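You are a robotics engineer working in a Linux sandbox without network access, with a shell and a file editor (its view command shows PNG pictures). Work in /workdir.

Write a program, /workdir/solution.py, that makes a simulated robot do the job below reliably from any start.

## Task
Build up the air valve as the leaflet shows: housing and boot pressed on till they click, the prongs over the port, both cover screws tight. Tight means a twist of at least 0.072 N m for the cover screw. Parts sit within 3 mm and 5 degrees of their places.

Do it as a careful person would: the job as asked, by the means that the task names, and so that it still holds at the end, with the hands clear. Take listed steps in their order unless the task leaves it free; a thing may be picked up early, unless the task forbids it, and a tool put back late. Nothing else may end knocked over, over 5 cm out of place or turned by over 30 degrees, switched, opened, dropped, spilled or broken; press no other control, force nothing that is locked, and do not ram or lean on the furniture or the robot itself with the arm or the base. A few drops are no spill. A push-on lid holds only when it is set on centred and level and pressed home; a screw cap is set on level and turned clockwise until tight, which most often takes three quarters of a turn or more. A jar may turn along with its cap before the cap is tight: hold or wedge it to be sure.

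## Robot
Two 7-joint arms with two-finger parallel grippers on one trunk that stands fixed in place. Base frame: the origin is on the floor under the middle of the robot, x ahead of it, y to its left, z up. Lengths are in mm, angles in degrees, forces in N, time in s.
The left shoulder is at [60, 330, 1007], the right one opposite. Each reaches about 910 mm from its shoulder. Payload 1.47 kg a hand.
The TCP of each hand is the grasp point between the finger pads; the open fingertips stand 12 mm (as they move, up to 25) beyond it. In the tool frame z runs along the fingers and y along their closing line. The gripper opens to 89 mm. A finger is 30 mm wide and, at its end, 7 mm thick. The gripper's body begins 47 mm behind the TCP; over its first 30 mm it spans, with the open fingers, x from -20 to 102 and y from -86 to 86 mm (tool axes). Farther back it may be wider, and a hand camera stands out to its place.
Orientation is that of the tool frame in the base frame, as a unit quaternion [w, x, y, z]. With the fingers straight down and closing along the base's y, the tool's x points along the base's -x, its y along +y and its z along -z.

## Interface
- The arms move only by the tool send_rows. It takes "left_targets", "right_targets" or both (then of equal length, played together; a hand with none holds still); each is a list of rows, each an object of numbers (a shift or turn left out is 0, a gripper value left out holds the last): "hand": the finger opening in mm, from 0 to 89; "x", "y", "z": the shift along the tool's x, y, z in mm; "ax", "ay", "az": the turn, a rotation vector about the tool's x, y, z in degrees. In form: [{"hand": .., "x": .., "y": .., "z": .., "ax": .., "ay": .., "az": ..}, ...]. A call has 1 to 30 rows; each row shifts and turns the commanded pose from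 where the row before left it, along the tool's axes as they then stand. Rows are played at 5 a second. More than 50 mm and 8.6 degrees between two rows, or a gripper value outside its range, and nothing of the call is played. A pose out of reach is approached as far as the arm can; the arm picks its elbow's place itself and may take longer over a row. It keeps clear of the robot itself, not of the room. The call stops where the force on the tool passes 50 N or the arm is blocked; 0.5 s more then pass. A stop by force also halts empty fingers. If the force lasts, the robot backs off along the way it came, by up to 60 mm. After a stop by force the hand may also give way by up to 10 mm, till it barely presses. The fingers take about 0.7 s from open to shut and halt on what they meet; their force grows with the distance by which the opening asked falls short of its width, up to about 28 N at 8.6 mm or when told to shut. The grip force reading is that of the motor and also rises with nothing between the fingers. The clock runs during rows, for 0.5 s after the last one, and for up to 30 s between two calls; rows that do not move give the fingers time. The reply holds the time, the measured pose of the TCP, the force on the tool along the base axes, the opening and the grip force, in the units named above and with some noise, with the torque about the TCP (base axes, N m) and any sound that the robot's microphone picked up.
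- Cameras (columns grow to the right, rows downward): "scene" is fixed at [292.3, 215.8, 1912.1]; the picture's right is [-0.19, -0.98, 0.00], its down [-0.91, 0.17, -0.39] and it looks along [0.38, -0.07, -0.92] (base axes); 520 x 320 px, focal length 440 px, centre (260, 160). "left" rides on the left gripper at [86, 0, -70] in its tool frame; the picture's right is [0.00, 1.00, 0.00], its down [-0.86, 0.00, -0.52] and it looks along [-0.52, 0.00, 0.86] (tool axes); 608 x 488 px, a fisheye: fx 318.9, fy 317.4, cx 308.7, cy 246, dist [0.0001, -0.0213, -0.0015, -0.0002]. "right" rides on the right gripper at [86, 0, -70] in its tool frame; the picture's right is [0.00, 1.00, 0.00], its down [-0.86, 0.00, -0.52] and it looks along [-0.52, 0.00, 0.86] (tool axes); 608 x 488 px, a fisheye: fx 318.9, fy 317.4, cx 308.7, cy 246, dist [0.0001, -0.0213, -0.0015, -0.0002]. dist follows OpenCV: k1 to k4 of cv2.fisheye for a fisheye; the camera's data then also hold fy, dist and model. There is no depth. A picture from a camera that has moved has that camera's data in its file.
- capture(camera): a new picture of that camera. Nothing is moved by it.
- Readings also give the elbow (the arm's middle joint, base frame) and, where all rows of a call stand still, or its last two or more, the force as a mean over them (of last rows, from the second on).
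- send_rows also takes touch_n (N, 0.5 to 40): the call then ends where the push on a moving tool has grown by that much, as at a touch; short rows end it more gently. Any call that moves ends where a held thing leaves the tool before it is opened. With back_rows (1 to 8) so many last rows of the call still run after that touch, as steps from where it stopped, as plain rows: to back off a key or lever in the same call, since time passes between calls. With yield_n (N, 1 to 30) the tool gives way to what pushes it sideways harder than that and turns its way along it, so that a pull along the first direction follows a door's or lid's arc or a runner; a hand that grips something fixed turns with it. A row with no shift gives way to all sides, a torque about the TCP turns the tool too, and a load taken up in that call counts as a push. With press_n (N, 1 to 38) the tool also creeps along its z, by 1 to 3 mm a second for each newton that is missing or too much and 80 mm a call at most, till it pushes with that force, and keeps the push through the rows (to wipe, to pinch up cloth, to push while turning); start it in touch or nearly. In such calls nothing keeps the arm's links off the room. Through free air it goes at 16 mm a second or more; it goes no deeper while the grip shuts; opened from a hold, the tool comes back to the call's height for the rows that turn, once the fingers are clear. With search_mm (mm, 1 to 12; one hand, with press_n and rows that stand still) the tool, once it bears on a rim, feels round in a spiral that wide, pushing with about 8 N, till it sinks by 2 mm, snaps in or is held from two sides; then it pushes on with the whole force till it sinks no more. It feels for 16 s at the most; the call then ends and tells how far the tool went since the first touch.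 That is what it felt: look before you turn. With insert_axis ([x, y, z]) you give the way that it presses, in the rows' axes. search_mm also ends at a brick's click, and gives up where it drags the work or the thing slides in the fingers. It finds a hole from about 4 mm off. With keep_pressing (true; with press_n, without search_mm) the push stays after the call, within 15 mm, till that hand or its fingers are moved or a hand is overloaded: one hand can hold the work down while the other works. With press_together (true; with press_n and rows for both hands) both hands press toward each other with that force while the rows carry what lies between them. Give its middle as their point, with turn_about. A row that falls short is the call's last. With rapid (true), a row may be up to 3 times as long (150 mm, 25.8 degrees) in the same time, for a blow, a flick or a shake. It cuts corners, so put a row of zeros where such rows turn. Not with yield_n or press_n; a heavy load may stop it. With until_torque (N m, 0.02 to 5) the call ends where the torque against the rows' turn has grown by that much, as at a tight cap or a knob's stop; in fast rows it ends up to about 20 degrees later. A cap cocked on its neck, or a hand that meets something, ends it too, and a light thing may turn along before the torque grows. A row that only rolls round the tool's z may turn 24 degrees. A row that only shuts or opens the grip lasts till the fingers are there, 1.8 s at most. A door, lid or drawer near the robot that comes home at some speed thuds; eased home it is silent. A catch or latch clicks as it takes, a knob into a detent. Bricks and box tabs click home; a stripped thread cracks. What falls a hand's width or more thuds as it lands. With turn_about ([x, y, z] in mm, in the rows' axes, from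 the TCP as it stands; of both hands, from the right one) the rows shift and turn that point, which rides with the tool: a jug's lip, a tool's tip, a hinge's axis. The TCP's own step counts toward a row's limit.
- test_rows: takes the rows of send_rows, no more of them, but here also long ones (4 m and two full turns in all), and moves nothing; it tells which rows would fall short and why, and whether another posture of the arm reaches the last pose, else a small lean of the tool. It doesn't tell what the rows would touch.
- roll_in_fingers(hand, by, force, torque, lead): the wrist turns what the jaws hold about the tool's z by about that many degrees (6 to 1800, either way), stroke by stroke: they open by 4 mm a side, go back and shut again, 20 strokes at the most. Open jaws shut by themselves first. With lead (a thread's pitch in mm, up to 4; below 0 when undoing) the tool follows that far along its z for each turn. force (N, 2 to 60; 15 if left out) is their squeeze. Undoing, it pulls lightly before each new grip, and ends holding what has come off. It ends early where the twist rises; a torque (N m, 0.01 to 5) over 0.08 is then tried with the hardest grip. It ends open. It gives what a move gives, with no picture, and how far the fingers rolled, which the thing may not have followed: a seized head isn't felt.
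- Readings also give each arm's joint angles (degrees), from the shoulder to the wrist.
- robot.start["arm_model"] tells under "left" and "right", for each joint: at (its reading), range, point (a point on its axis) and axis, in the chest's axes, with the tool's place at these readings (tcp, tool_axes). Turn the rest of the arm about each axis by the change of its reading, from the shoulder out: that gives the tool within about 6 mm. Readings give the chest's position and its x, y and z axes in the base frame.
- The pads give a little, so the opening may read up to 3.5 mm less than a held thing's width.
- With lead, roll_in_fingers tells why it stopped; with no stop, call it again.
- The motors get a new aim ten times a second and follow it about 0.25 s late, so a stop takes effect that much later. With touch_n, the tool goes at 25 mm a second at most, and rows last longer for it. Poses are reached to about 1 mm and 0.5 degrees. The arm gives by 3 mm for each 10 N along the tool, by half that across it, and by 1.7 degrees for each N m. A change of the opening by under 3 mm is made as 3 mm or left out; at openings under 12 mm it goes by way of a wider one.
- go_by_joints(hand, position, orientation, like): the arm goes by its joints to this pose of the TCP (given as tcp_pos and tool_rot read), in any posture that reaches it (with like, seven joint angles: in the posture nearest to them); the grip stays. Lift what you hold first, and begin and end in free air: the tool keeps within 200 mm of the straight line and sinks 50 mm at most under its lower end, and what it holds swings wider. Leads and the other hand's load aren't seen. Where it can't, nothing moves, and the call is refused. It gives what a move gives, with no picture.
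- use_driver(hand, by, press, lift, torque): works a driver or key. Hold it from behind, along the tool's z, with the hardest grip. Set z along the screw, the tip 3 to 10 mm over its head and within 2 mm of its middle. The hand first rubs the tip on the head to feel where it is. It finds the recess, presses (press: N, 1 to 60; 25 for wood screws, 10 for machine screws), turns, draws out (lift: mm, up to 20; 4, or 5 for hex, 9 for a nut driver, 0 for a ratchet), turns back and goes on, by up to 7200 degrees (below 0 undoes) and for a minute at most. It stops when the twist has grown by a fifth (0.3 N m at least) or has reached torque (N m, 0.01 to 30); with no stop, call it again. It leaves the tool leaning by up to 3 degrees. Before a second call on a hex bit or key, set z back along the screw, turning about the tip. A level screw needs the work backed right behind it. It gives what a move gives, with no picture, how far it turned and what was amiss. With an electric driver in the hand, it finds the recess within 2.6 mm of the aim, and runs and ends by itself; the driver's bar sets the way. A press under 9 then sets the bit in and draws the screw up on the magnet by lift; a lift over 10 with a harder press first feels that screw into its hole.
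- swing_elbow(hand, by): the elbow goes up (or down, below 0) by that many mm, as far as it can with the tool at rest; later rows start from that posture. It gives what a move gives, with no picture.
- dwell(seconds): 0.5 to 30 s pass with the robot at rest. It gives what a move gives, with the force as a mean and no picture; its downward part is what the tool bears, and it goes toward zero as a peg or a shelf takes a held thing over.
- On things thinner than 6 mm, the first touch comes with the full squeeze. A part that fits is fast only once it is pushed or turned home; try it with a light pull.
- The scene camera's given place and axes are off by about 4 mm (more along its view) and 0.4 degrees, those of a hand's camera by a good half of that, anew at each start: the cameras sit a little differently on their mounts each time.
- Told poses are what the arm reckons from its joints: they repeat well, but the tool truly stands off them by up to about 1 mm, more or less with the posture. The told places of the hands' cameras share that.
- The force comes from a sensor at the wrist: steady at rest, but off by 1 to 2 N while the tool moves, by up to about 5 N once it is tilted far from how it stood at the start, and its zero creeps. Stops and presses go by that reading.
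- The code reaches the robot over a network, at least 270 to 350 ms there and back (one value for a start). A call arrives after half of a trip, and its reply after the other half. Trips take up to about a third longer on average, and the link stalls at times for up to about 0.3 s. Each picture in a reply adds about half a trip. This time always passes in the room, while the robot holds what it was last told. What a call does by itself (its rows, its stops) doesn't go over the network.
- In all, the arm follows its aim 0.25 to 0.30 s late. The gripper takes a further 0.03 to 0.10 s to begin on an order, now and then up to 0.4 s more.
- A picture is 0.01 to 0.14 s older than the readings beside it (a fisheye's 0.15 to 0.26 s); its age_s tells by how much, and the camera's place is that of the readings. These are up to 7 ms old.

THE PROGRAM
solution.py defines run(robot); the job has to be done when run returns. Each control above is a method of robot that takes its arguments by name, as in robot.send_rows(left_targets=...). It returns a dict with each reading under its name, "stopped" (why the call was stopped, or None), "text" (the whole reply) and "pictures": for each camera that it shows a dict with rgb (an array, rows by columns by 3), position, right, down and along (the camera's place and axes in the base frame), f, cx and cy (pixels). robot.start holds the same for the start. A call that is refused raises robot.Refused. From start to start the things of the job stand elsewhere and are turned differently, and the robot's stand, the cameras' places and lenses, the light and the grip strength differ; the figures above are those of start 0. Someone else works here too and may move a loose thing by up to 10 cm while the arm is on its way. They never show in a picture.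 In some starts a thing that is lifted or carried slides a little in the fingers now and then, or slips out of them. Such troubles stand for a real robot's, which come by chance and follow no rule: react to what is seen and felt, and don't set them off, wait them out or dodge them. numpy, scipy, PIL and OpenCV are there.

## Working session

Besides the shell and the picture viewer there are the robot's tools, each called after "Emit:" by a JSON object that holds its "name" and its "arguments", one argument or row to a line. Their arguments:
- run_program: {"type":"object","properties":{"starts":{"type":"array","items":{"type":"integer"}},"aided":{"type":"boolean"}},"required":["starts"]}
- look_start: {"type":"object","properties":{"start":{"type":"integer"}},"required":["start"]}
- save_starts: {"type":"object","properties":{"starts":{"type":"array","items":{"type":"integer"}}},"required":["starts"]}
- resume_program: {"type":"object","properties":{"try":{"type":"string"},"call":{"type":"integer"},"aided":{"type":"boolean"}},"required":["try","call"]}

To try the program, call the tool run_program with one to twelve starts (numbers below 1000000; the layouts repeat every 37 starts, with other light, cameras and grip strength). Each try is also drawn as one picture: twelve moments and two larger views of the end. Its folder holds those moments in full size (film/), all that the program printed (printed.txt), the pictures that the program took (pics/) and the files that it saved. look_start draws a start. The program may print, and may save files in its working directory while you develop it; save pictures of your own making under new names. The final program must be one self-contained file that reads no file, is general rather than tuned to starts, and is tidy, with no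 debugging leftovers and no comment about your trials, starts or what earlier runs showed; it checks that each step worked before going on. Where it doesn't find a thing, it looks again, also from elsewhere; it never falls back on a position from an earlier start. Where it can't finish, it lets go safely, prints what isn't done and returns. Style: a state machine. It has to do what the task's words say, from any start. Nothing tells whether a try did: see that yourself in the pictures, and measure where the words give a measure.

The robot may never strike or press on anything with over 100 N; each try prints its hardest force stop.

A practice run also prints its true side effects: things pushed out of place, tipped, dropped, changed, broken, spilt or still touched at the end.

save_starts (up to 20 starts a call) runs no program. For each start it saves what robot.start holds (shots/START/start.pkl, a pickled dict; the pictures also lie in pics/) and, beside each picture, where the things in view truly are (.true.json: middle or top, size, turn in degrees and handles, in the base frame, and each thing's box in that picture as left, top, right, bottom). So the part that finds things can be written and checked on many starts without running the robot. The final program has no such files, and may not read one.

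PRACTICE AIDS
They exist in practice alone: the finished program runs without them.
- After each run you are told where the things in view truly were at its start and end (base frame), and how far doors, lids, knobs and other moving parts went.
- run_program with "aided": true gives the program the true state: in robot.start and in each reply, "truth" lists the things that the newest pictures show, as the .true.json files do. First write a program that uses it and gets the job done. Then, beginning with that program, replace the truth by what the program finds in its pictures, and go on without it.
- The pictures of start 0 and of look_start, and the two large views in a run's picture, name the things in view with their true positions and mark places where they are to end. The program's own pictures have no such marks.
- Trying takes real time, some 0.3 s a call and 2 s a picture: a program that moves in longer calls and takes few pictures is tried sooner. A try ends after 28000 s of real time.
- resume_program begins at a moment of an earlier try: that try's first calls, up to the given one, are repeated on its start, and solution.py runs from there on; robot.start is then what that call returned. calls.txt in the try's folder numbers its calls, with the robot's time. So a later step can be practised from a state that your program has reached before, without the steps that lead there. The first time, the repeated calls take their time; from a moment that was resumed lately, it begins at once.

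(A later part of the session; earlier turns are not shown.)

```bash
cd /workdir; ls -la . src dev; wc -l src/*.py; cat dev/build.py; cat src/a_geometry.py src/b1_shapes.py
```

```text
.:
total 100
drwxr-xr-x  9 agent agent  4096 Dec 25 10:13 .
drwxr-xr-x 22 root  root   4096 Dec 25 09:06 ..
drwxr-xr-x  2 agent agent  4096 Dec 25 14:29 dev
drwxr-xr-x  2 agent agent  4096 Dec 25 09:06 pics
drwxr-xr-x 47 agent agent  4096 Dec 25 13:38 runs
drwxr-xr-x 42 agent agent  4096 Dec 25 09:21 shots
-rw-r--r--  1 agent agent 51402 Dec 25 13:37 solution.py
drwxr-xr-x  2 agent agent  4096 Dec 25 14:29 src
drwxr-xr-x  3 agent agent  4096 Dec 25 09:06 start0
-rw-r--r--  1 agent agent  1143 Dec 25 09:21 stats.py
drwxr-xr-x  2 agent agent  4096 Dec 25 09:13 v

dev:
total 108
drwxr-xr-x 2 agent agent  4096 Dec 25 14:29 .
drwxr-xr-x 9 agent agent  4096 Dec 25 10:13 ..
-rw-r--r-- 1 agent agent  4569 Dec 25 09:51 base0.py
-rw-r--r-- 1 agent agent   440 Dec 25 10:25 build.py
-rw-r--r-- 1 agent agent   500 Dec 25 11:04 checks.py
-rw-r--r-- 1 agent agent  2450 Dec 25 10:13 collect.py
-rw-r--r-- 1 agent agent  1495 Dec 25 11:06 dims.py
-rw-r--r-- 1 agent agent  1266 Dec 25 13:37 e1.py
-rw-r--r-- 1 agent agent 12594 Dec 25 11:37 expbase.py
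-rw-r--r-- 1 agent agent 18999 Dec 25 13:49 fits.pkl
-rwxr-xr-x 1 agent agent   299 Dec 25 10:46 lg.sh
-rw-r--r-- 1 agent agent  5144 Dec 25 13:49 lib.py
-rwxr-xr-x 1 agent agent   208 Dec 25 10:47 mk.sh
-rw-r--r-- 1 agent agent  1031 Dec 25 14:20 t_close.py
-rw-r--r-- 1 agent agent  2788 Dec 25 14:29 t_plan.py
-rw-r--r-- 1 agent agent   849 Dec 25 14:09 t_search.py
-rw-r--r-- 1 agent agent  1321 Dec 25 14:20 t_search2.py
-rw-r--r-- 1 agent agent  2605 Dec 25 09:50 vt.py

src:
total 88
drwxr-xr-x 2 agent agent  4096 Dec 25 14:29 .
drwxr-xr-x 9 agent agent  4096 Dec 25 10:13 ..
-rw-r--r-- 1 agent agent  2694 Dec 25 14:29 a_geometry.py
-rw-r--r-- 1 agent agent  7501 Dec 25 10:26 b1_shapes.py
-rw-r--r-- 1 agent agent  3974 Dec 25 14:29 b2_models.py
-rw-r--r-- 1 agent agent  5180 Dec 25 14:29 b3_parts.py
-rw-r--r-- 1 agent agent  8887 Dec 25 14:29 c_vision.py
-rw-r--r-- 1 agent agent  8849 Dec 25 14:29 d_arm.py
-rw-r--r-- 1 agent agent  3209 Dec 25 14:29 e_bench.py
-rw-r--r-- 1 agent agent 14140 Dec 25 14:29 f_search.py
-rw-r--r-- 1 agent agent 10914 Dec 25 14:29 g_plan.py
  106 src/a_geometry.py
  152 src/b1_shapes.py
   67 src/b2_models.py
  101 src/b3_parts.py
  177 src/c_vision.py
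  188 src/d_arm.py
   61 src/e_bench.py
  260 src/f_search.py
  237 src/g_plan.py
 1349 total
import sys,glob,os
os.chdir('/workdir')
def source(extra=(),upto=None):
    files=[f for f in sorted(glob.glob('src/*.py')) if upto is None or os.path.basename(f)<upto]
    return '\n'.join(open(f).read().strip('\n')+'\n\n' for f in files+list(extra)).rstrip('\n')+'\n'
if __name__=='__main__':
    open('solution.py','w').write(source(sys.argv[1:]))
    import py_compile; py_compile.compile('solution.py',cfile='/tmp/x.pyc',doraise=True)
"""Builds up the air valve shown on the leaflet.

Every part is found by fitting its outline to pictures of the hand cameras. Grasps are planned
against a height map of the bench. A state machine takes each part through find, pick, fit and
verify, and goes back to looking whenever a check fails.

Lengths are in mm and angles in degrees; poses are 4 x 4 matrices in the base frame.
"""
import functools
import itertools
from dataclasses import dataclass, field, replace
from enum import Enum, auto

import cv2
import numpy as np
from scipy import ndimage
from scipy.spatial.transform import Rotation

# ------------------------------------------------------------------------------------ geometry

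UP = np.array([0.0, 0.0, 1.0])


class Trouble(Exception):
    """A step did not go as planned."""


def unit(v):
    v = np.asarray(v, float)
    return v / (np.linalg.norm(v, axis=-1, keepdims=True) + 1e-12)


def turn(vector):
    return Rotation.from_rotvec(np.asarray(vector, float), degrees=True).as_matrix()


def turn_of(matrix):
    return Rotation.from_matrix(matrix[:3, :3]).as_rotvec(degrees=True)


def swing(a, b):
    """The shortest rotation that takes direction a to direction b."""
    axis = np.cross(a, b)
    if np.linalg.norm(axis) < 1e-9:
        axis = np.cross(a, [0.6, 0.8, 0.0])
    return turn(unit(axis) * angle(a, b))


def angle(a, b):
    return float(np.degrees(np.arccos(np.clip(unit(a) @ unit(b), -1, 1))))


def wrap(degrees):
    return (degrees + 180) % 360 - 180


def heading(degrees):
    return np.array([np.cos(np.radians(degrees)), np.sin(np.radians(degrees)), 0.0])


def bearing(v):
    return float(np.degrees(np.arctan2(v[1], v[0])))


def pose(position=(0, 0, 0), rotation=None):
    matrix = np.eye(4)
    matrix[:3, 3] = position
    if rotation is not None:
        matrix[:3, :3] = rotation[:3, :3]
    return matrix


def inverse(matrix):
    return pose(-matrix[:3, :3].T @ matrix[:3, 3], matrix[:3, :3].T)


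def apply(matrix, points):
    return np.asarray(points, float) @ matrix[:3, :3].T + matrix[:3, 3]


def shifted(matrix, by):
    return pose(matrix[:3, 3] + by, matrix)


def raised(matrix, by):
    return shifted(matrix, by * UP)


def turned(matrix, vector, about):
    """The pose after a rotation about a point of the base frame."""
    rotation = turn(vector)
    return pose(about + rotation @ (matrix[:3, 3] - about), rotation @ matrix[:3, :3])


def tilt_of(matrix):
    return angle(matrix[:3, 2], UP)


def span(low, high, step):
    return np.linspace(low, high, max(2, int(np.ceil(abs(high - low) / step)) + 1))


def lattice(*axes):
    return np.stack(np.meshgrid(*axes, indexing="ij"), -1).reshape(-1, len(axes))



# -------------------------------------------------------------------------------------- shapes


def circle(radius, centre=(0, 0), step=2.5):
    t = np.linspace(0, 2 * np.pi, max(12, int(2 * np.pi * radius / step)), endpoint=False)
    return np.column_stack([np.cos(t), np.sin(t)]) * radius + centre


def mirrored(half):
    half = np.array(half, float)
    return np.vstack([half, half[::-1] * [1, -1]])


def rectangle(x0, x1, y0, y1):
    return np.array([(x0, y0), (x1, y0), (x1, y1), (x0, y1)], float)


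def tube(outer, inner, height):
    return [(inner, 0), (outer, 0), (outer, height), (inner, height)]


def walk(outline, step):
    """Points along a closed outline, with the direction of the outline at each."""
    points, directions = [], []
    for a, b in zip(outline, np.roll(outline, -1, 0)):
        count = max(1, int(round(np.linalg.norm(b - a) / step)))
        points.append(a + (np.arange(count)[:, None] + 0.5) / count * (b - a))
        directions.append(np.tile(unit(b - a), (count, 1)))
    return np.vstack(points), np.vstack(directions)


def at_height(points, z):
    return np.column_stack([points, np.broadcast_to(z, len(points))])


class Region:
    """The signed distance to a flat outline with holes."""

    def __init__(self, outline, holes=()):
        self.step = max(0.2, np.ptp(outline, axis=0).max() / 600)
        self.origin = outline.min(0) - 8
        size = ((np.ptp(outline, axis=0) + 16) / self.step).astype(int)
        mask = np.zeros(size, np.uint8)
        for loop, value in [(outline, 1)] + [(hole, 0) for hole in holes]:
            cells = np.round((loop - self.origin) / self.step * 16).astype(np.int32)
            cv2.fillPoly(mask, [cells[:, ::-1].copy()], value, shift=4)
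        outside, inside = (ndimage.distance_transform_edt(m) for m in (1 - mask, mask))
        self.grid = np.where(mask, 1 - inside, outside).astype(np.float32) * self.step

    def __call__(self, a, b):
        i, j = (np.clip((v - origin) / self.step + 0.5, 0, size - 1).astype(int)
                for v, origin, size in zip((a, b), self.origin, self.grid.shape))
        return self.grid[i, j]


class Shape:
    """A solid made of a profile (radius, height) turned about z, and of flat plates.

    A plate is (outline, holes, bottom, top). The profile runs anticlockwise.
    """

    def __init__(self, profile=(), plates=(), step=2.0):
        self.profile, self.step = np.array(profile, float).reshape(-1, 2), step
        self.round = not plates
        self.section = None
        self.plates = [(Region(outline, holes), low, high) for outline, holes, low, high in plates]
        edges, skin = [], []
        if len(profile):
            radii = np.where(self.profile[:, 0] > 0, self.profile[:, 0], -9)
            self.section = Region(np.column_stack([radii, self.profile[:, 1]]))
            sides = unit(np.roll(self.profile, -1, 0) - self.profile)
            self.normals = sides[:, ::-1] * [1, -1]
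            for i, (radius, z) in enumerate(self.profile):
                if radius > 0:
                    out = unit(circle(radius, step=step))
                    faces = [at_height(out * n[0], n[1]) for n in self.normals[[i - 1, i]]]
                    edges.append([at_height(out * radius, z),
                                  at_height(out[:, ::-1] * [-1, 1], 0), *faces])
            skin += [at_height(circle(radius, step=step), z)
                     for radius, z in np.vstack([walk(self.profile, step)[0], self.profile])]
        for (outline, holes, low, high), (region, _, _) in zip(plates, self.plates):
            for loop in (outline, *holes):
                points, along = walk(loop, step)
                across = at_height(along[:, ::-1] * [1, -1], 0)
                for z, face in {low: -UP, high: UP}.items():
                    edges.append([at_height(points, z), at_height(along, 0), across,
                                  np.tile(face, (len(points), 1))])
                skin += [at_height(points, z) for z in span(low, high, step)]
            inner = lattice(*(span(a, b, step) for a, b in zip(outline.min(0), outline.max(0))))
            skin += [at_height(inner[region(*inner.T) < 0], z) for z in (low, high)]
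        skin = np.vstack(skin)
        self.skin = skin[self.distance(skin) > -0.6]
        self.centre = (self.skin.min(0) + self.skin.max(0)) / 2
        self.radius = np.linalg.norm(self.skin - self.centre, axis=1).max()
        self.height = self.skin[:, 2].max()
        edges = [np.vstack(column) for column in zip(*edges)]
        creased = np.sum(edges[2] * edges[3], 1) < 0.8
        real = self.stands_out(*edges[:3]) | ~creased
        self.edges, self.creased = [column[real] for column in edges], creased[real]

    def distance(self, points):
        x, y, z = np.moveaxis(points, -1, 0)
        distance = self.section(np.hypot(x, y), z) if self.section else np.inf
        for region, low, high in self.plates:
            distance = np.minimum(distance,
                                  np.maximum(region(x, y), np.maximum(low - z, z - high)))
        return distance

    def stands_out(self, points, tangents, normals):
        """Which edges are not buried in the solid or flush with one of its faces."""
        a, b = 0.9 * unit(circle(4, step=0.6) + 0.01).T[:, :, None, None]
        around = points + a * normals + b * np.cross(tangents, normals)
        inside = (self.distance(around) <= 0.05).mean(0)
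        return (abs(inside - 0.5) > 0.09) & (inside < 0.92)

    def outline(self, eye):
        """Points and directions of all lines that can show as edges from this place."""
        points, tangents, first, second = self.edges
        sight = eye - points
        shown = self.creased | (np.sum(first * sight, 1) * np.sum(second * sight, 1) < 0)
        points, tangents = [points[shown]], [tangents[shown]]
        for i, (a, b) in enumerate(zip(self.profile, np.roll(self.profile, -1, 0))):
            outward, upward = self.normals[i]
            if outward < 0.3 or np.linalg.norm(b - a) < 1.9:
                continue
            cosine = (a[0] - upward * (eye[2] - a[1]) / outward) / (np.hypot(*eye[:2]) + 1e-6)
            if abs(cosine) < 1:
                line = walk(np.array([a, b]), 0.75 * self.step)[0]
                line = line[:len(line) // 2]
                for side in (1, -1):
                    out = heading(bearing(eye) + side * np.degrees(np.arccos(cosine)))
                    points.append(line[:, :1] * out + line[:, 1:] * UP)
                    tangents.append(np.tile(unit((b - a) @ [out, UP]), (len(line), 1)))
        return np.vstack(points), np.vstack(tangents)

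    def hides(self, points, eye):
        """Which points lie behind the solid; both are given in the shape's frame."""
        sight = unit(eye - points)
        middle = np.sum((self.centre - points) * sight, 1)
        miss = np.sum((points + middle[:, None] * sight - self.centre) ** 2, 1)
        near = np.flatnonzero((miss < self.radius ** 2) & (middle > -self.radius))
        hidden = np.zeros(len(points), bool)
        travel = np.maximum(middle[near] - self.radius, 0.8)
        while len(near):
            distance = self.distance(points[near] + travel[:, None] * sight[near])
            hidden[near[distance < -0.25]] = True
            travel = travel + np.maximum(distance, 1.0)
            going = (distance >= -0.25) & (travel < middle[near] + self.radius)
            near, travel = near[going], travel[going]
        return hidden
```

```bash
cd /workdir; cat src/b2_models.py src/b3_parts.py
```

```text
def spring(outer, inner, height):
    """A coil spring; its end coils taper, so its edges show a little short of its ends."""
    shape = Shape([(inner + 0.8, 1), (outer - 0.8, 1), (outer, 2.8), (outer, height - 2.8),
                   (outer - 0.8, height - 1), (inner + 0.8, height - 1), (inner, height - 2.8),
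                   (inner, 2.8)])
    ends = [at_height(circle((outer + inner) / 2), z) for z in (0, height)]
    shape.skin, shape.height = np.vstack([shape.skin, *ends]), height
    return shape


SCREW_HOLES = [(2.3, 46.5), (2.3, -46.5)]
QUARTER = np.array([(31.8, 3), (31, 8), (29.9, 14), (29.9, 25.3), (28.5, 28.5), (25.3, 29.9),
                    (14, 29.9), (8, 31), (3, 31.8)])
FLANGE_OUTLINE = mirrored(np.vstack([QUARTER, QUARTER[::-1] * [-1, 1]]))
FLANGE = Shape(plates=[(FLANGE_OUTLINE, [circle(24.3)]
                        + [circle(1.8, c) for c in lattice(*[[-23.8, 23.8]] * 2)], 0, 0)])
INLET_SPRING = spring(12.1, 9.1, 29.4)
PISTON_SPRING = spring(14.6, 11.3, 34.4)
POPPET = Shape([(0, 0), (8.75, 0), (8.75, 14), (16.1, 14), (15.9, 16.5), (5.8, 16.5), (5.8, 35.3),
                (5, 36.5), (0, 36.5)])
GASKET = Shape(tube(31.9, 24.9, 1.8))
PISTON = Shape([(0, 0), (11, 0), (11, 12), (30.4, 12), (30.4, 22.8), (6.9, 22.8), (6.9, 45.3),
                (0, 45.3)])
BUFFER = Shape(tube(17, 7.5, 13))
RING = Shape(tube(18.9, 7.4, 4.3))
PLUNGER = Shape(tube(6, 0, 37.2), step=1.5)
BOOT = Shape([(12.6, 0), (16.3, 0), (16.3, 10.5), (9.3, 21), (6.1, 21), (6.1, 17), (12.6, 9)])
SCREW = Shape([(0, 0), (1.9, 0), (1.9, 14), (4.2, 14), (4.2, 18), (0, 18)], step=1.0)
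HOUSING = Shape(
    [(15.5, 0), (22, 0), (22, 7), (36, 7), (36, 48), (31.6, 48), (31.6, 11), (21.3, 11),
     (21.3, 27.4), (15.5, 27.4)],
    [(mirrored([(49, 7.2), (45.7, 11.5), (40.2, 16.9), (35.6, 24.6), (26.6, 35.1), (24.7, 48.7),
                (21.6, 52.2), (7, 62.2), (2.3, 64), (-2, 62.2), (-17.6, 50.5), (-52.7, 52),
                (-54.6, 50.2), (-55, 39), (-53, 37.1), (-23.1, 34.3), (-29.6, 28.3),
                (-35.4, 20.6), (-39.2, 12), (-40.8, 4)]),
      [circle(36)] + [circle(2.8, c) for c in SCREW_HOLES], 48.5, 55.4)], step=2.5)
COVER = Shape(
    [(6.4, 0), (35, 0), (35, 4), (23.7, 4.5), (23.7, 21.7), (11.8, 21.7), (11.8, 30.2),
     (6.4, 30.2)],
    [(mirrored([(37.9, 11.6), (29.3, 30.3), (8.1, 57), (-3.5, 57), (-26.8, 32.8), (-39.4, 14.6),
                (-52, 7.3)]),
      [circle(6.4)] + [circle(2.6, c) for c in SCREW_HOLES], 4, 8.4)], step=2.5)

DRIVER = Shape([(0, 0), (2.5, 0), (2.5, 103), (12.5, 103), (13, 125), (16, 165), (16, 194),
                (12, 203), (0, 203)], step=3.0)

# The board with its holders (x, y, radius, bore), and the valve body in the frame of its flange.
HOLDERS = [(50, 300, 17.5, 11.5), (-61, 240, 11, 0), (-62, 174, 9, 0), (-62, 112, 15.5, 9.3),
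           (45, 165, 14.5, 0), (-27.5, -130, 10, 2.5), (-27.5, -178, 10, 2.5),
           (0, -252, 12.5, 6.4), (62, -252, 7, 0)]
RAILS = [(-91, -18, 326.5), (-91, -18, 303), (40, 84, -308), (40, 84, -328)]
BOARD = Shape(plates=[(rectangle(-105, 105, -360, 360), [], -12, 0)]
              + [(circle(r, (x, y)), [circle(bore, (x, y))] * (bore > 0), 0, 12)
                 for x, y, r, bore in HOLDERS]
              + [(rectangle(x0, x1, y - 2.7, y + 2.7), [], 0, 8) for x0, x1, y in RAILS], step=2.5)
BODY = Shape([(0, -50), (29, -50), (29, -1), (22, -1), (22, -14.5), (12.5, -22.5), (12.5, -41.5),
              (0, -41.5)],
             [(FLANGE_OUTLINE, [circle(22.6)], -6, 0),
              (rectangle(-36, 36, -52, 48), [circle(26)], -80, -2.5),
              (rectangle(-66, -30, -18, 18), [], -66, -30),
              (rectangle(-38, 38, -62, 60), [], -97.5, -65),
              (rectangle(-51, 51, -70, 70), [], -97.5, -80),
              (rectangle(-60, 59, -18, 18), [], -97.5, -86),
              (rectangle(-18, 18, -78, 78), [], -97.5, -86)], step=2.5)
TABLE_TOP, BOARD_TOP, RAIL_TOP = 740.0, 752.0, 760.0
FLANGE_ON_BOARD = pose([5, 0, 97.5])

# --------------------------------------------------------------------------------------- parts


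@dataclass(frozen=True)
class Site:
    """A place where the pads can close on a part, in the part's frame."""
    width: float
    low: float                  # the height that the lowest corner of the pads comes down to
    leans: tuple = (0, 5, 10, 16, 23, 32, 45)       # of the fingers to the part's axis
    offset: tuple = (0, 0)      # for a wall: where it is; the pads then close along this line
    ask: float = 0.0            # the opening asked for; soft parts are not squeezed fully
    fitting: bool = True        # False: good only for moving the part to a better place
    flipped: bool = False       # `low` and `leans` are those of the part upside down
    endwise: bool = False       # by its two ends; the pads reach `low` beyond its axis


@dataclass(eq=False)
class Part:
    """A thing on the bench: how it looks, how it is held, and how it goes into the valve."""
    name: str
    shape: Shape
    colours: tuple
    tilts: tuple                # those at which it may be found
    sharpness: float            # how well its outline shows when it is where the fit says
    solidity: float             # the share of its silhouette that has its colours
    sites: tuple = ()
    seat: tuple = (0, 0, 0)     # its foot in the finished valve, in the flange's frame
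    leeway: float = 2.0         # how far above its seat it may be let go
    lead_in: float = 25.0       # how far above its seat it begins to meet things
    rests: dict = field(default_factory=lambda: {0: 0})     # tilt when put down: tilt at rest
    reversible: bool = False
    press: Site = None          # where the fingertips press it on till it clicks
    place: np.ndarray = None    # where it was last seen
    fitted: bool = False
    ruled_out: list = field(default_factory=list)

    @property
    def cloud(self):
        return apply(self.place, self.shape.skin)


STEEP = (20, 30, 40, 50, 60, 70, 80, 90)
STANDS_OR_LIES = {0: 0, 14: 0, 90: 90}


def coil_sites(shape, site):
    return (site, Site(site.width, 0.4 * shape.height, STEEP, fitting=False),
            Site(shape.height, 7, fitting=False, endwise=True))


def screw(hole):
    return Part("cover screw", SCREW, ("steel",), (0, 25, 80.7, 180), 0.36, 0.55,
                (Site(8.4, 12.3, (80.7, 0, 10, 20, 35, 50, 65)),
                 Site(8.4, 0, (80.7,), fitting=False), Site(18, 1.8, fitting=False, endwise=True),
                 Site(3.8, 7, STEEP, fitting=False, flipped=True)),
                (*hole, 47), 2.0, 13, {80.7: 80.7, 100: 80.7, 120: 80.7})


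def parts_in_order():
    """The parts in the order of the leaflet."""
    slight = (0, 5, 10, 16, 23)
    return [
        Part("inlet spring", INLET_SPRING, ("green",), (0, 25, 90), 0.42, 0.8,
             coil_sites(INLET_SPRING, Site(24.6, 21, (42, 50))),
             (0, 0, -41.5), 18.0, 46, STANDS_OR_LIES, reversible=True),
        Part("inlet poppet", POPPET, ("rubber", "brass"), (0, 30, 65, 125), 0.55, 0.7,
             (Site(12, 24, (10, 0, 20, 30)), Site(12, 22, STEEP, fitting=False)),
             (0, 0, -25.5), 4.0, 30),
        Part("fibre gasket", GASKET, ("red",), (0, 12), 0.55, 0.7,
             (Site(63.9, -2, slight), Site(63.9, 0.2, (0, 5))),
             (0, 0, 0.3), 3.5, 8, reversible=True),
        Part("piston housing", HOUSING, ("steel",), (0, 12, 24), 0.5, 0.75,
             (Site(13.6, 42.4, (0, 6, 12), (-34, 0)), Site(21.8, 42.4, (0, 6, 12), (38.1, 0))),
             (0, 0, -4.5), 2.4, 24, press=Site(76, HOUSING.height, slight, (1e-3, 0))),
        Part("piston spring", PISTON_SPRING, ("red",), (0, 25, 90), 0.42, 0.8,
             coil_sites(PISTON_SPRING, Site(29.9, 23, (5, 0, 10, 16))),
             (0, 0, -7.5), 11.0, 62, STANDS_OR_LIES, reversible=True),
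        Part("valve piston", PISTON, ("steel",), (0, 30), 0.6, 0.8,
             (Site(14, 33, (5, 0, 10, 16, 23, 32)),), (0, 0, 15.5), 4.5, 40),
        Part("rubber buffer", BUFFER, ("rubber",), (0, 25, 90), 0.65, 0.8,
             (Site(33, 3, ask=29), Site(33, 1, STEEP, ask=29, fitting=False)),
             (0, 0, 39.5), 9.0, 27, {0: 0, 25: 0}, reversible=True),
        Part("thrust ring", RING, ("brass",), (0, 15), 0.6, 0.8,
             (Site(38, -1.5, slight), Site(38, 0.5, (0, 5, 10))),
             (0, 0, 53.5), 3.5, 13, reversible=True),
        Part("top cover", COVER, ("brown",), (0, 13), 0.47, 0.8,
             (Site(51.3, 10.5, slight),), (0, 0, 46.5), 2.2, 20),
        *map(screw, SCREW_HOLES),
        Part("plunger", PLUNGER, ("steel",), (0, 90), 0.35, 0.4,
             (Site(11.5, 24), Site(11.5, 20, STEEP[3:])), (0, 0, 61.3), 5.0, 21, {90: 90},
             reversible=True),
        Part("dust boot", BOOT, ("rubber",), (0, 30, 90, 125, 180), 0.55, 0.8,
             (Site(31, 2.5, ask=28), Site(31, 1, STEEP[3:], ask=28),
              Site(31, 10, STEEP, ask=28, fitting=False, flipped=True)),
             (0, 0, 68.4), 4.5, 35, {0: 0, 30: 0, 90: 90, 125: 125},
             press=Site(15, BOOT.height, slight))]


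def screwdriver():
    return Part("screwdriver", DRIVER, ("brass", "rubber"), (86,), 0.45, 0.6)
```

```bash
cd /workdir; cat src/c_vision.py src/d_arm.py
```

```text
# -------------------------------------------------------------------------------------- vision

TIP_GAPS, TIP_LENGTHS = [0, 12, 30, 50, 70, 89], [25.1, 25.8, 25.6, 23.5, 19.5, 12.8]


def tip_length(gap):
    """How far the fingertips stand beyond the TCP."""
    return float(np.interp(gap, TIP_GAPS, TIP_LENGTHS))


def gripper_boxes(gap):
    """The gripper as boxes (x0, x1, y0, y1, z0, z1) of the tool frame."""
    tip, y = tip_length(gap), gap / 2
    finger = [(-16, 16, y, y + 6.5, tip - 41, tip), (-9, 9, y, y + 12, tip - 41, tip - 9),
              (-17, 17, y - 2, y + 24, tip - 56, tip - 40), (-19, 19, 0, y + 42, -80, tip - 56)]
    other = [(x0, x1, -y1, -y0, z0, z1) for x0, x1, y0, y1, z0, z1 in finger]
    return np.array(finger + other + [(-38, 38, -48, 48, -200, -48)], float)


def box_points(box, step, edges_only=False):
    points = lattice(*(span(low, high, step) for low, high in box.reshape(3, 2)))
    return points[((points == box[::2]) | (points == box[1::2])).sum(1) > edges_only]


class View:
    """A picture of a hand camera."""

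    def __init__(self, picture, arm):
        self.arm, self.tool = arm, arm.tool
        axes = np.column_stack([picture[name] for name in ("right", "down", "along")])
        self.told = pose(picture["position"], Rotation.from_matrix(axes).as_matrix())
        self.focal = np.array([picture["f"], picture["fy"]])
        self.middle = np.array([picture["cx"], picture["cy"]])
        self.lens = [*picture["dist"][::-1], 1.0]
        self.rgb = picture["rgb"]
        self.image = cv2.GaussianBlur(picture["rgb"].astype(np.float32), (0, 0), 0.6)
        self.slopes = [cv2.Scharr(self.image, -1, dx, 1 - dx, scale=1 / 32) for dx in (1, 0)]
        self.open = np.zeros(self.image.shape[:2], np.uint8)
        cv2.circle(self.open, np.round(self.middle).astype(int).tolist(), 300, 1, -1)
        self.open[:3] = self.open[-3:] = 0
        for box in gripper_boxes(arm.gap):
            points = box_points(box + [-1, 1, -1, 1, 0, 1], 12)
            hull = cv2.convexHull(self.project(apply(self.tool, points[points[:, 2] > -90])))
            cv2.fillConvexPoly(self.open, np.round(hull).astype(np.int32), 0)

    @property
    def camera(self):
        return self.told @ self.arm.mount

    def project(self, points):
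        camera = self.camera
        local = (points - camera[:3, 3]) @ camera[:3, :3]
        off_axis = np.hypot(local[..., 0], local[..., 1]) + 1e-9
        theta = np.arctan2(off_axis, local[..., 2])
        scale = self.arm.zoom * theta * np.polyval(self.lens, theta ** 2) / off_axis
        return (self.middle + self.focal * local[..., :2] * scale[..., None]).astype(np.float32)

    def sample(self, image, pixels, method=cv2.INTER_LINEAR):
        return cv2.remap(image, pixels.astype(np.float32), None, method)

    def shows(self, pixels):
        column, row = np.moveaxis(np.round(pixels).astype(int), -1, 0)
        rows, columns = self.open.shape
        return self.open[np.clip(row, 0, rows - 1), np.clip(column, 0, columns - 1)] > 0

    def unhidden(self, points, things):
        """Which points can be seen past the gripper and the things, given as (shape, pose)."""
        seen = self.shows(self.project(points))
        for shape, place in things:
            back = inverse(place)
            seen[seen] = ~shape.hides(apply(back, points[seen]), apply(back, self.camera[:3, 3]))
        return seen


class Edges:
    """The visible edges of a shape in a view, each with the image edges found across it."""

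    def __init__(self, view, shape, place, others, reach):
        self.view = view
        eye = view.camera[:3, 3]
        points, tangents = shape.outline(apply(inverse(place), eye))
        tangents = tangents @ place[:3, :3].T
        world = apply(place, points)
        seen = (view.unhidden(world, [(shape, place), *others])
                & (abs(np.sum(unit(world - eye) * tangents, 1)) < 0.95))
        self.points, world = points[seen], world[seen]
        self.pixels = view.project(world)
        along = unit(view.project(world + 0.3 * tangents[seen]) - self.pixels)
        self.across = along[:, ::-1] * [1, -1]
        self.gain = np.column_stack([self.offset(world + step) for step in np.eye(3)])
        self.found = self.strength = np.zeros((0, 1))
        if not seen.any():
            return
        steps = np.arange(-reach - 0.5, reach + 0.6, 0.5)
        strip = self.pixels[:, None] + steps[:, None] * self.across[:, None]
        dx, dy = (sum(view.sample(slope, strip + side * along[:, None], cv2.INTER_CUBIC)
                      for side in (-0.8, 0.8)) for slope in view.slopes)
        slope, skew = (np.linalg.norm(dx * d[:, None, :1] + dy * d[:, None, 1:], axis=2)
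                       for d in (self.across, along))
        before, peak, after = slope[:, :-2], slope[:, 1:-1], slope[:, 2:]
        is_peak = (peak >= before) & (peak > after) & view.shows(strip[:, 1:-1])
        bend = np.maximum(2 * peak - before - after, 1e-6)
        self.found = steps[1:-1] + 0.25 * (after - before) / bend * is_peak
        light = view.sample(view.image, strip).mean(2)[:, 1:-1] + 20
        contrast = np.maximum(peak - 1.5 * skew[:, 1:-1], 0) / light
        self.strength = is_peak * contrast ** 2 / (contrast ** 2 + 0.12 ** 2)

    def offset(self, world):
        return np.sum((self.view.project(world) - self.pixels) * self.across, 1)

    def match(self, place, blur):
        """How far each edge is from its match in the image, in pixels, and how sure that is."""
        miss = self.found - self.offset(apply(place, self.points))[:, None]
        weight = self.strength * np.exp(-0.5 * (miss / blur) ** 2)
        total = weight.sum(1)
        return (weight * miss).sum(1) / (total + 1e-9), total / (total + 0.15), weight.max(1)

    def jacobian(self, place, about):
        arms = apply(place, self.points) - about
        return np.hstack([self.gain, np.radians(np.cross(arms, self.gain))])


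def moved(place, step, about):
    return shifted(turned(place, step[3:], about), step[:3])


BLURS = (6.0, 4.0, 2.6, 1.7, 1.1, 0.8)
EDGE_NOISE = 2.0        # pixels; generous, since the errors of neighbouring points go together


def fit(shape, guess, views, doubt=(8, 8, 8, 15, 15, 15), others=(), blurs=BLURS[1:]):
    """Moves the guess till its edges match; `doubt` is how far off it may be in each freedom.

    Returns the pose and, for every visible edge point, how well it is borne out (0 to 1).
    """
    place, total, stiffness = guess, np.zeros(6), 1 / np.square(doubt)
    for blur in blurs:
        edges = [Edges(view, shape, place, others, np.ceil(2.2 * blur)) for view in views]
        for _ in range(4):
            about = apply(place, shape.centre)
            miss, weight, _ = map(np.concatenate, zip(*(e.match(place, blur) for e in edges)))
            rows = np.vstack([e.jacobian(place, about) for e in edges])
            weighted = rows.T * weight / max(EDGE_NOISE, 1.5 * blur) ** 2
            step = np.linalg.solve(weighted @ rows + np.diag(stiffness),
                                   weighted @ miss - stiffness * total)
            place, total = moved(place, step, about), total + step
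    return place, np.concatenate([e.match(place, 1.0)[2] for e in edges])


def calibrate(shape, place, views):
    """Finds the thing's pose and the true mounts of the cameras together."""
    arms = list({view.arm: None for view in views})
    doubt = np.array([5, 5, 0.5, 0.3, 0.3, 5] + [2, 2, 2, 0.3, 0.3, 0.3, 0.005] * len(arms))
    total = np.zeros(len(doubt))
    for blur in BLURS + BLURS[-1:]:
        edges = [Edges(view, shape, place, (), np.ceil(2.2 * blur)) for view in views]
        for _ in range(4):
            about = apply(place, shape.centre)
            normal, pull = np.diag(doubt ** -2.0), -total / doubt ** 2
            for e in edges:
                camera, first = e.view.camera, 6 + 7 * arms.index(e.view.arm)
                rows = np.zeros((len(e.points), len(doubt)))
                rows[:, :6] = e.jacobian(place, about)
                rows[:, first:first + 6] = -(e.jacobian(place, camera[:3, 3])
                                             @ np.kron(np.eye(2), camera[:3, :3]))
                rows[:, first + 6] = np.sum((e.pixels - e.view.middle) * e.across, 1)
                miss, weight, _ = e.match(place, blur)
                weighted = rows.T * weight / max(EDGE_NOISE, 1.5 * blur) ** 2
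                normal, pull = normal + weighted @ rows, pull + weighted @ miss
            step = np.linalg.solve(normal, pull)
            place, total = moved(place, step[:6], about), total + step
            for arm, change in zip(arms, step[6:].reshape(-1, 7)):
                arm.mount = arm.mount @ pose(change[:3], turn(change[3:6]))
                arm.zoom *= 1 + change[6]
    return place, np.concatenate([e.match(place, 1.0)[2] for e in edges])


# ------------------------------------------------------------------------------------ the arms

FINGERS_DOWN = np.diag([1.0, -1.0, -1.0])       # the camera is on the side away from the robot
UPPER_ARM, FOREARM, FOREARM_BEND, ARM_LENGTH = 297.7, 351.1, 12.75, 646.0
WRIST_BACK, WRIST_SIDE = 246.7, 76.0
ELBOW_UP = [0, -10, 0, 100, 0, 100, 0]
OPEN = 89.0


def dot(a, b):
    return np.sum(a * b, -1, keepdims=True)


def angles(a, b):
    return np.degrees(np.arccos(np.clip(dot(a, b)[..., 0], -1, 1)))


def tool_rotation(direction, twist):
    """Fingers along `direction`, rolled by `twist` from the posture with the camera outward."""
    return swing(-UP, direction) @ turn(twist * UP) @ FINGERS_DOWN


def twist_of(tools):
    across, along = tools[..., :3, 0], tools[..., :3, 2]
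    level = across + across[..., 2:] * (along - UP) / (1.0001 - along[..., 2:])
    return np.degrees(np.arctan2(level[..., 1], level[..., 0]))


def blend(a, b, share):
    """A tool pose between two others, on a way that keeps the last joint off its stop."""
    lean_a, lean_b = turn_of(swing(-UP, a[:3, 2])), turn_of(swing(-UP, b[:3, 2]))
    direction = turn(lean_a + share * (lean_b - lean_a)) @ -UP
    twist = twist_of(a) + share * (twist_of(b) - twist_of(a))
    return pose(a[:3, 3] + share * (b[:3, 3] - a[:3, 3]), tool_rotation(direction, twist))


def path(start, goal, step):
    count = max(np.linalg.norm(goal[:3, 3] - start[:3, 3]) / step,
                (abs(twist_of(goal) - twist_of(start)) + angle(start[:3, 2], goal[:3, 2])) / 8)
    count = max(1, int(np.ceil(count)))
    return [blend(start, goal, (i + 1) / count) for i in range(count - 1)] + [goal]


class Arm:
    """One arm with its gripper and camera. `tool` is the measured pose, `aim` the commanded one."""

    def __init__(self, robot, name):
        self.robot, self.name = robot, name
        self.side = 1 if name == "left" else -1
        self.shoulder = (np.array(robot.start["chest position"])
                         + robot.start["arm_model"][name]["point"][1])
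        self.home = pose([380, 420 * self.side, 1080], FINGERS_DOWN)
        self.mount, self.zoom = np.eye(4), 1.0      # corrections of the camera's told data
        self.read(robot.start)
        self.aim = self.tool

    def read(self, reply):
        w, x, y, z = reply[f"{self.name}_tool_rot"]
        self.tool = pose(reply[f"{self.name}_tcp_pos"],
                         Rotation.from_quat([x, y, z, w]).as_matrix())
        self.gap = reply[f"{self.name}_finger_gap"]
        self.force = np.array(reply[f"{self.name}_ft_force"])
        self.reply = reply

    def outward(self, point):
        return unit((point - self.shoulder) * [1, 1, 0])

    def posture(self, tools):
        """For tool poses: how much farther the arm could stretch, and its three wrist angles."""
        along, back = tools[..., :3, 2], tools[..., :3, 3] - WRIST_BACK * tools[..., :3, 2]
        side = -self.outward(back)
        for _ in range(4):
            wrist = back + WRIST_SIDE * side
            stretch = np.linalg.norm(wrist - self.shoulder, axis=-1, keepdims=True)
            cosine = (stretch ** 2 + FOREARM ** 2 - UPPER_ARM ** 2) / (2 * stretch * FOREARM)
            pitch = (np.arcsin((wrist - self.shoulder)[..., 2:] / stretch)
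                     - np.arccos(np.clip(cosine, -1, 1)) - np.radians(FOREARM_BEND))
            forearm = np.cos(pitch) * self.outward(wrist) + np.sin(pitch) * UP
            side = -unit(forearm - dot(forearm, along) * along)
        below = np.sin(pitch) * self.outward(wrist) - np.cos(pitch) * UP
        return (ARM_LENGTH - stretch[..., 0],
                angles(unit(along - dot(along, forearm) * forearm), below),
                angles(forearm, along), angles(tools[..., :3, 0], -side))

    def effort(self, tools):
        """How awkward tool poses are for this arm; infinite where it cannot take them."""
        slack, roll, bend, spin = self.posture(tools)
        outward = self.outward(tools[..., :3, 3])
        twist = twist_of(tools) - np.degrees(np.arctan2(outward[..., 1], outward[..., 0]))
        possible = ((slack > 1) & (roll < 130) & (bend > 18) & (bend < 150) & (spin < 158)
                    & (abs(twist) < 162) & (abs(twist_of(tools)) < 175) & (tools[..., 2, 2] < 0.1))
        effort = ((spin / 130) ** 2 + (roll / 110) ** 2 + np.clip(1 - slack / 12, 0, 1)
                  + np.clip(2 - bend / 18, 0, 1) + (angles(tools[..., :3, 2], -UP) / 50) ** 2)
        return np.where(possible, effort, np.inf)

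    def leaned(self, tool, slack=0.0):
        """The pose, leaned outward about the fingertips as far as the arm's length asks."""
        tips = apply(tool, [0, 0, 25])
        axis = np.cross(self.outward(tips), UP)
        for lean in range(70):
            candidate = turned(tool, lean * axis, tips)
            if self.posture(candidate)[0] >= slack:
                return candidate
        raise Trouble("a place is out of reach")

    def way(self, goals, step):
        """The poses on the way from the present aim through the goals."""
        return [self.leaned(p, -2.0) for start, goal in zip([self.aim, *goals], goals)
                for p in path(start, goal, step)]

    def play(self, poses, gap=None, **options):
        """Runs through the poses; returns why the arm stopped early, or None."""
        rows, ends, last = [], [], self.aim
        for goal in poses:
            change = inverse(last) @ goal
            count = int(max(np.linalg.norm(change[:3, 3]) / 49,
                            np.linalg.norm(turn_of(change)) / 8.5)) + 1
            for left in range(count, 0, -1):
                change = inverse(last) @ goal
                shift, rotation = change[:3, 3] / left, turn_of(change) / left
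                rows.append(dict(zip(("x", "y", "z", "ax", "ay", "az"),
                                     map(float, (*shift, *rotation)))))
                last = last @ pose(shift, turn(rotation))
                ends.append(last)
        if gap is not None:
            rows[0]["hand"] = float(np.clip(gap, 0, OPEN))
        for first in range(0, len(rows), 30):
            reply = self.robot.send_rows(**{f"{self.name}_targets": rows[first:first + 30]},
                                         **options)
            self.read(reply)
            self.aim = ends[first:first + 30][-1]
            drift = inverse(self.aim) @ self.tool
            if reply["stopped"] or "press_n" in options or np.linalg.norm(drift[:3, 3]) > 3:
                self.aim = self.tool
            elif len(rows) > 1:
                self.aim = self.aim @ pose(0.25 * drift[:3, 3], turn(0.25 * turn_of(drift)))
            if reply["stopped"]:
                return reply["stopped"]
        return None

    def move(self, *goals, step=40.0, gap=None):
        """Moves through free air."""
        poses = self.way(goals, step)
        stopped = self.play(poses, gap)
        if stopped:
            raise Trouble(f"the {self.name} hand was stopped: {stopped}")
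        if np.linalg.norm(self.tool[:3, 3] - poses[-1][:3, 3]) > 6:
            raise Trouble(f"the {self.name} hand fell short")

    def steady(self, goal, tolerance=0.35):
        """Comes down on the goal again till the hand stands exactly over it."""
        for _ in range(4):
            if np.linalg.norm((goal - self.tool)[:2, 3]) < tolerance:
                return
            self.move(raised(goal, 4), goal)

    def feel(self, goal, force=2.5, step=4.0):
        """Moves slowly towards the goal; tells whether something was touched on the way."""
        return bool(self.play(path(self.aim, goal, step), touch_n=force))

    def grip(self, gap):
        self.play([self.aim], gap)
        return self.gap

    def roll(self, by, step=8.0, **options):
        """Turns the hand about its own axis; returns why it stopped early, or None."""
        return self.play([self.aim @ pose(rotation=turn(share * UP))
                          for share in span(0, by, step)[1:]], **options)

    def room_to_roll(self):
        """How far the last joint lets the hand turn: forwards, and (negative) backwards."""
        return self.reply[f"{self.name} joints allow a turn about the tool's z of"]

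    def park(self):
        """Puts the hand aside, with the elbow up and the last joint in the middle of its range."""
        x, y, z, w = Rotation.from_matrix(self.home[:3, :3]).as_quat()
        try:
            self.read(self.robot.go_by_joints(hand=self.name, position=self.home[:3, 3].tolist(),
                                              orientation=[w, x, y, z], like=ELBOW_UP))
        except self.robot.Refused:
            return False
        self.aim = self.tool
        return True

    def look(self):
        self.play([self.aim])
        return View(self.robot.capture(camera=self.name)["pictures"][self.name], self)
```

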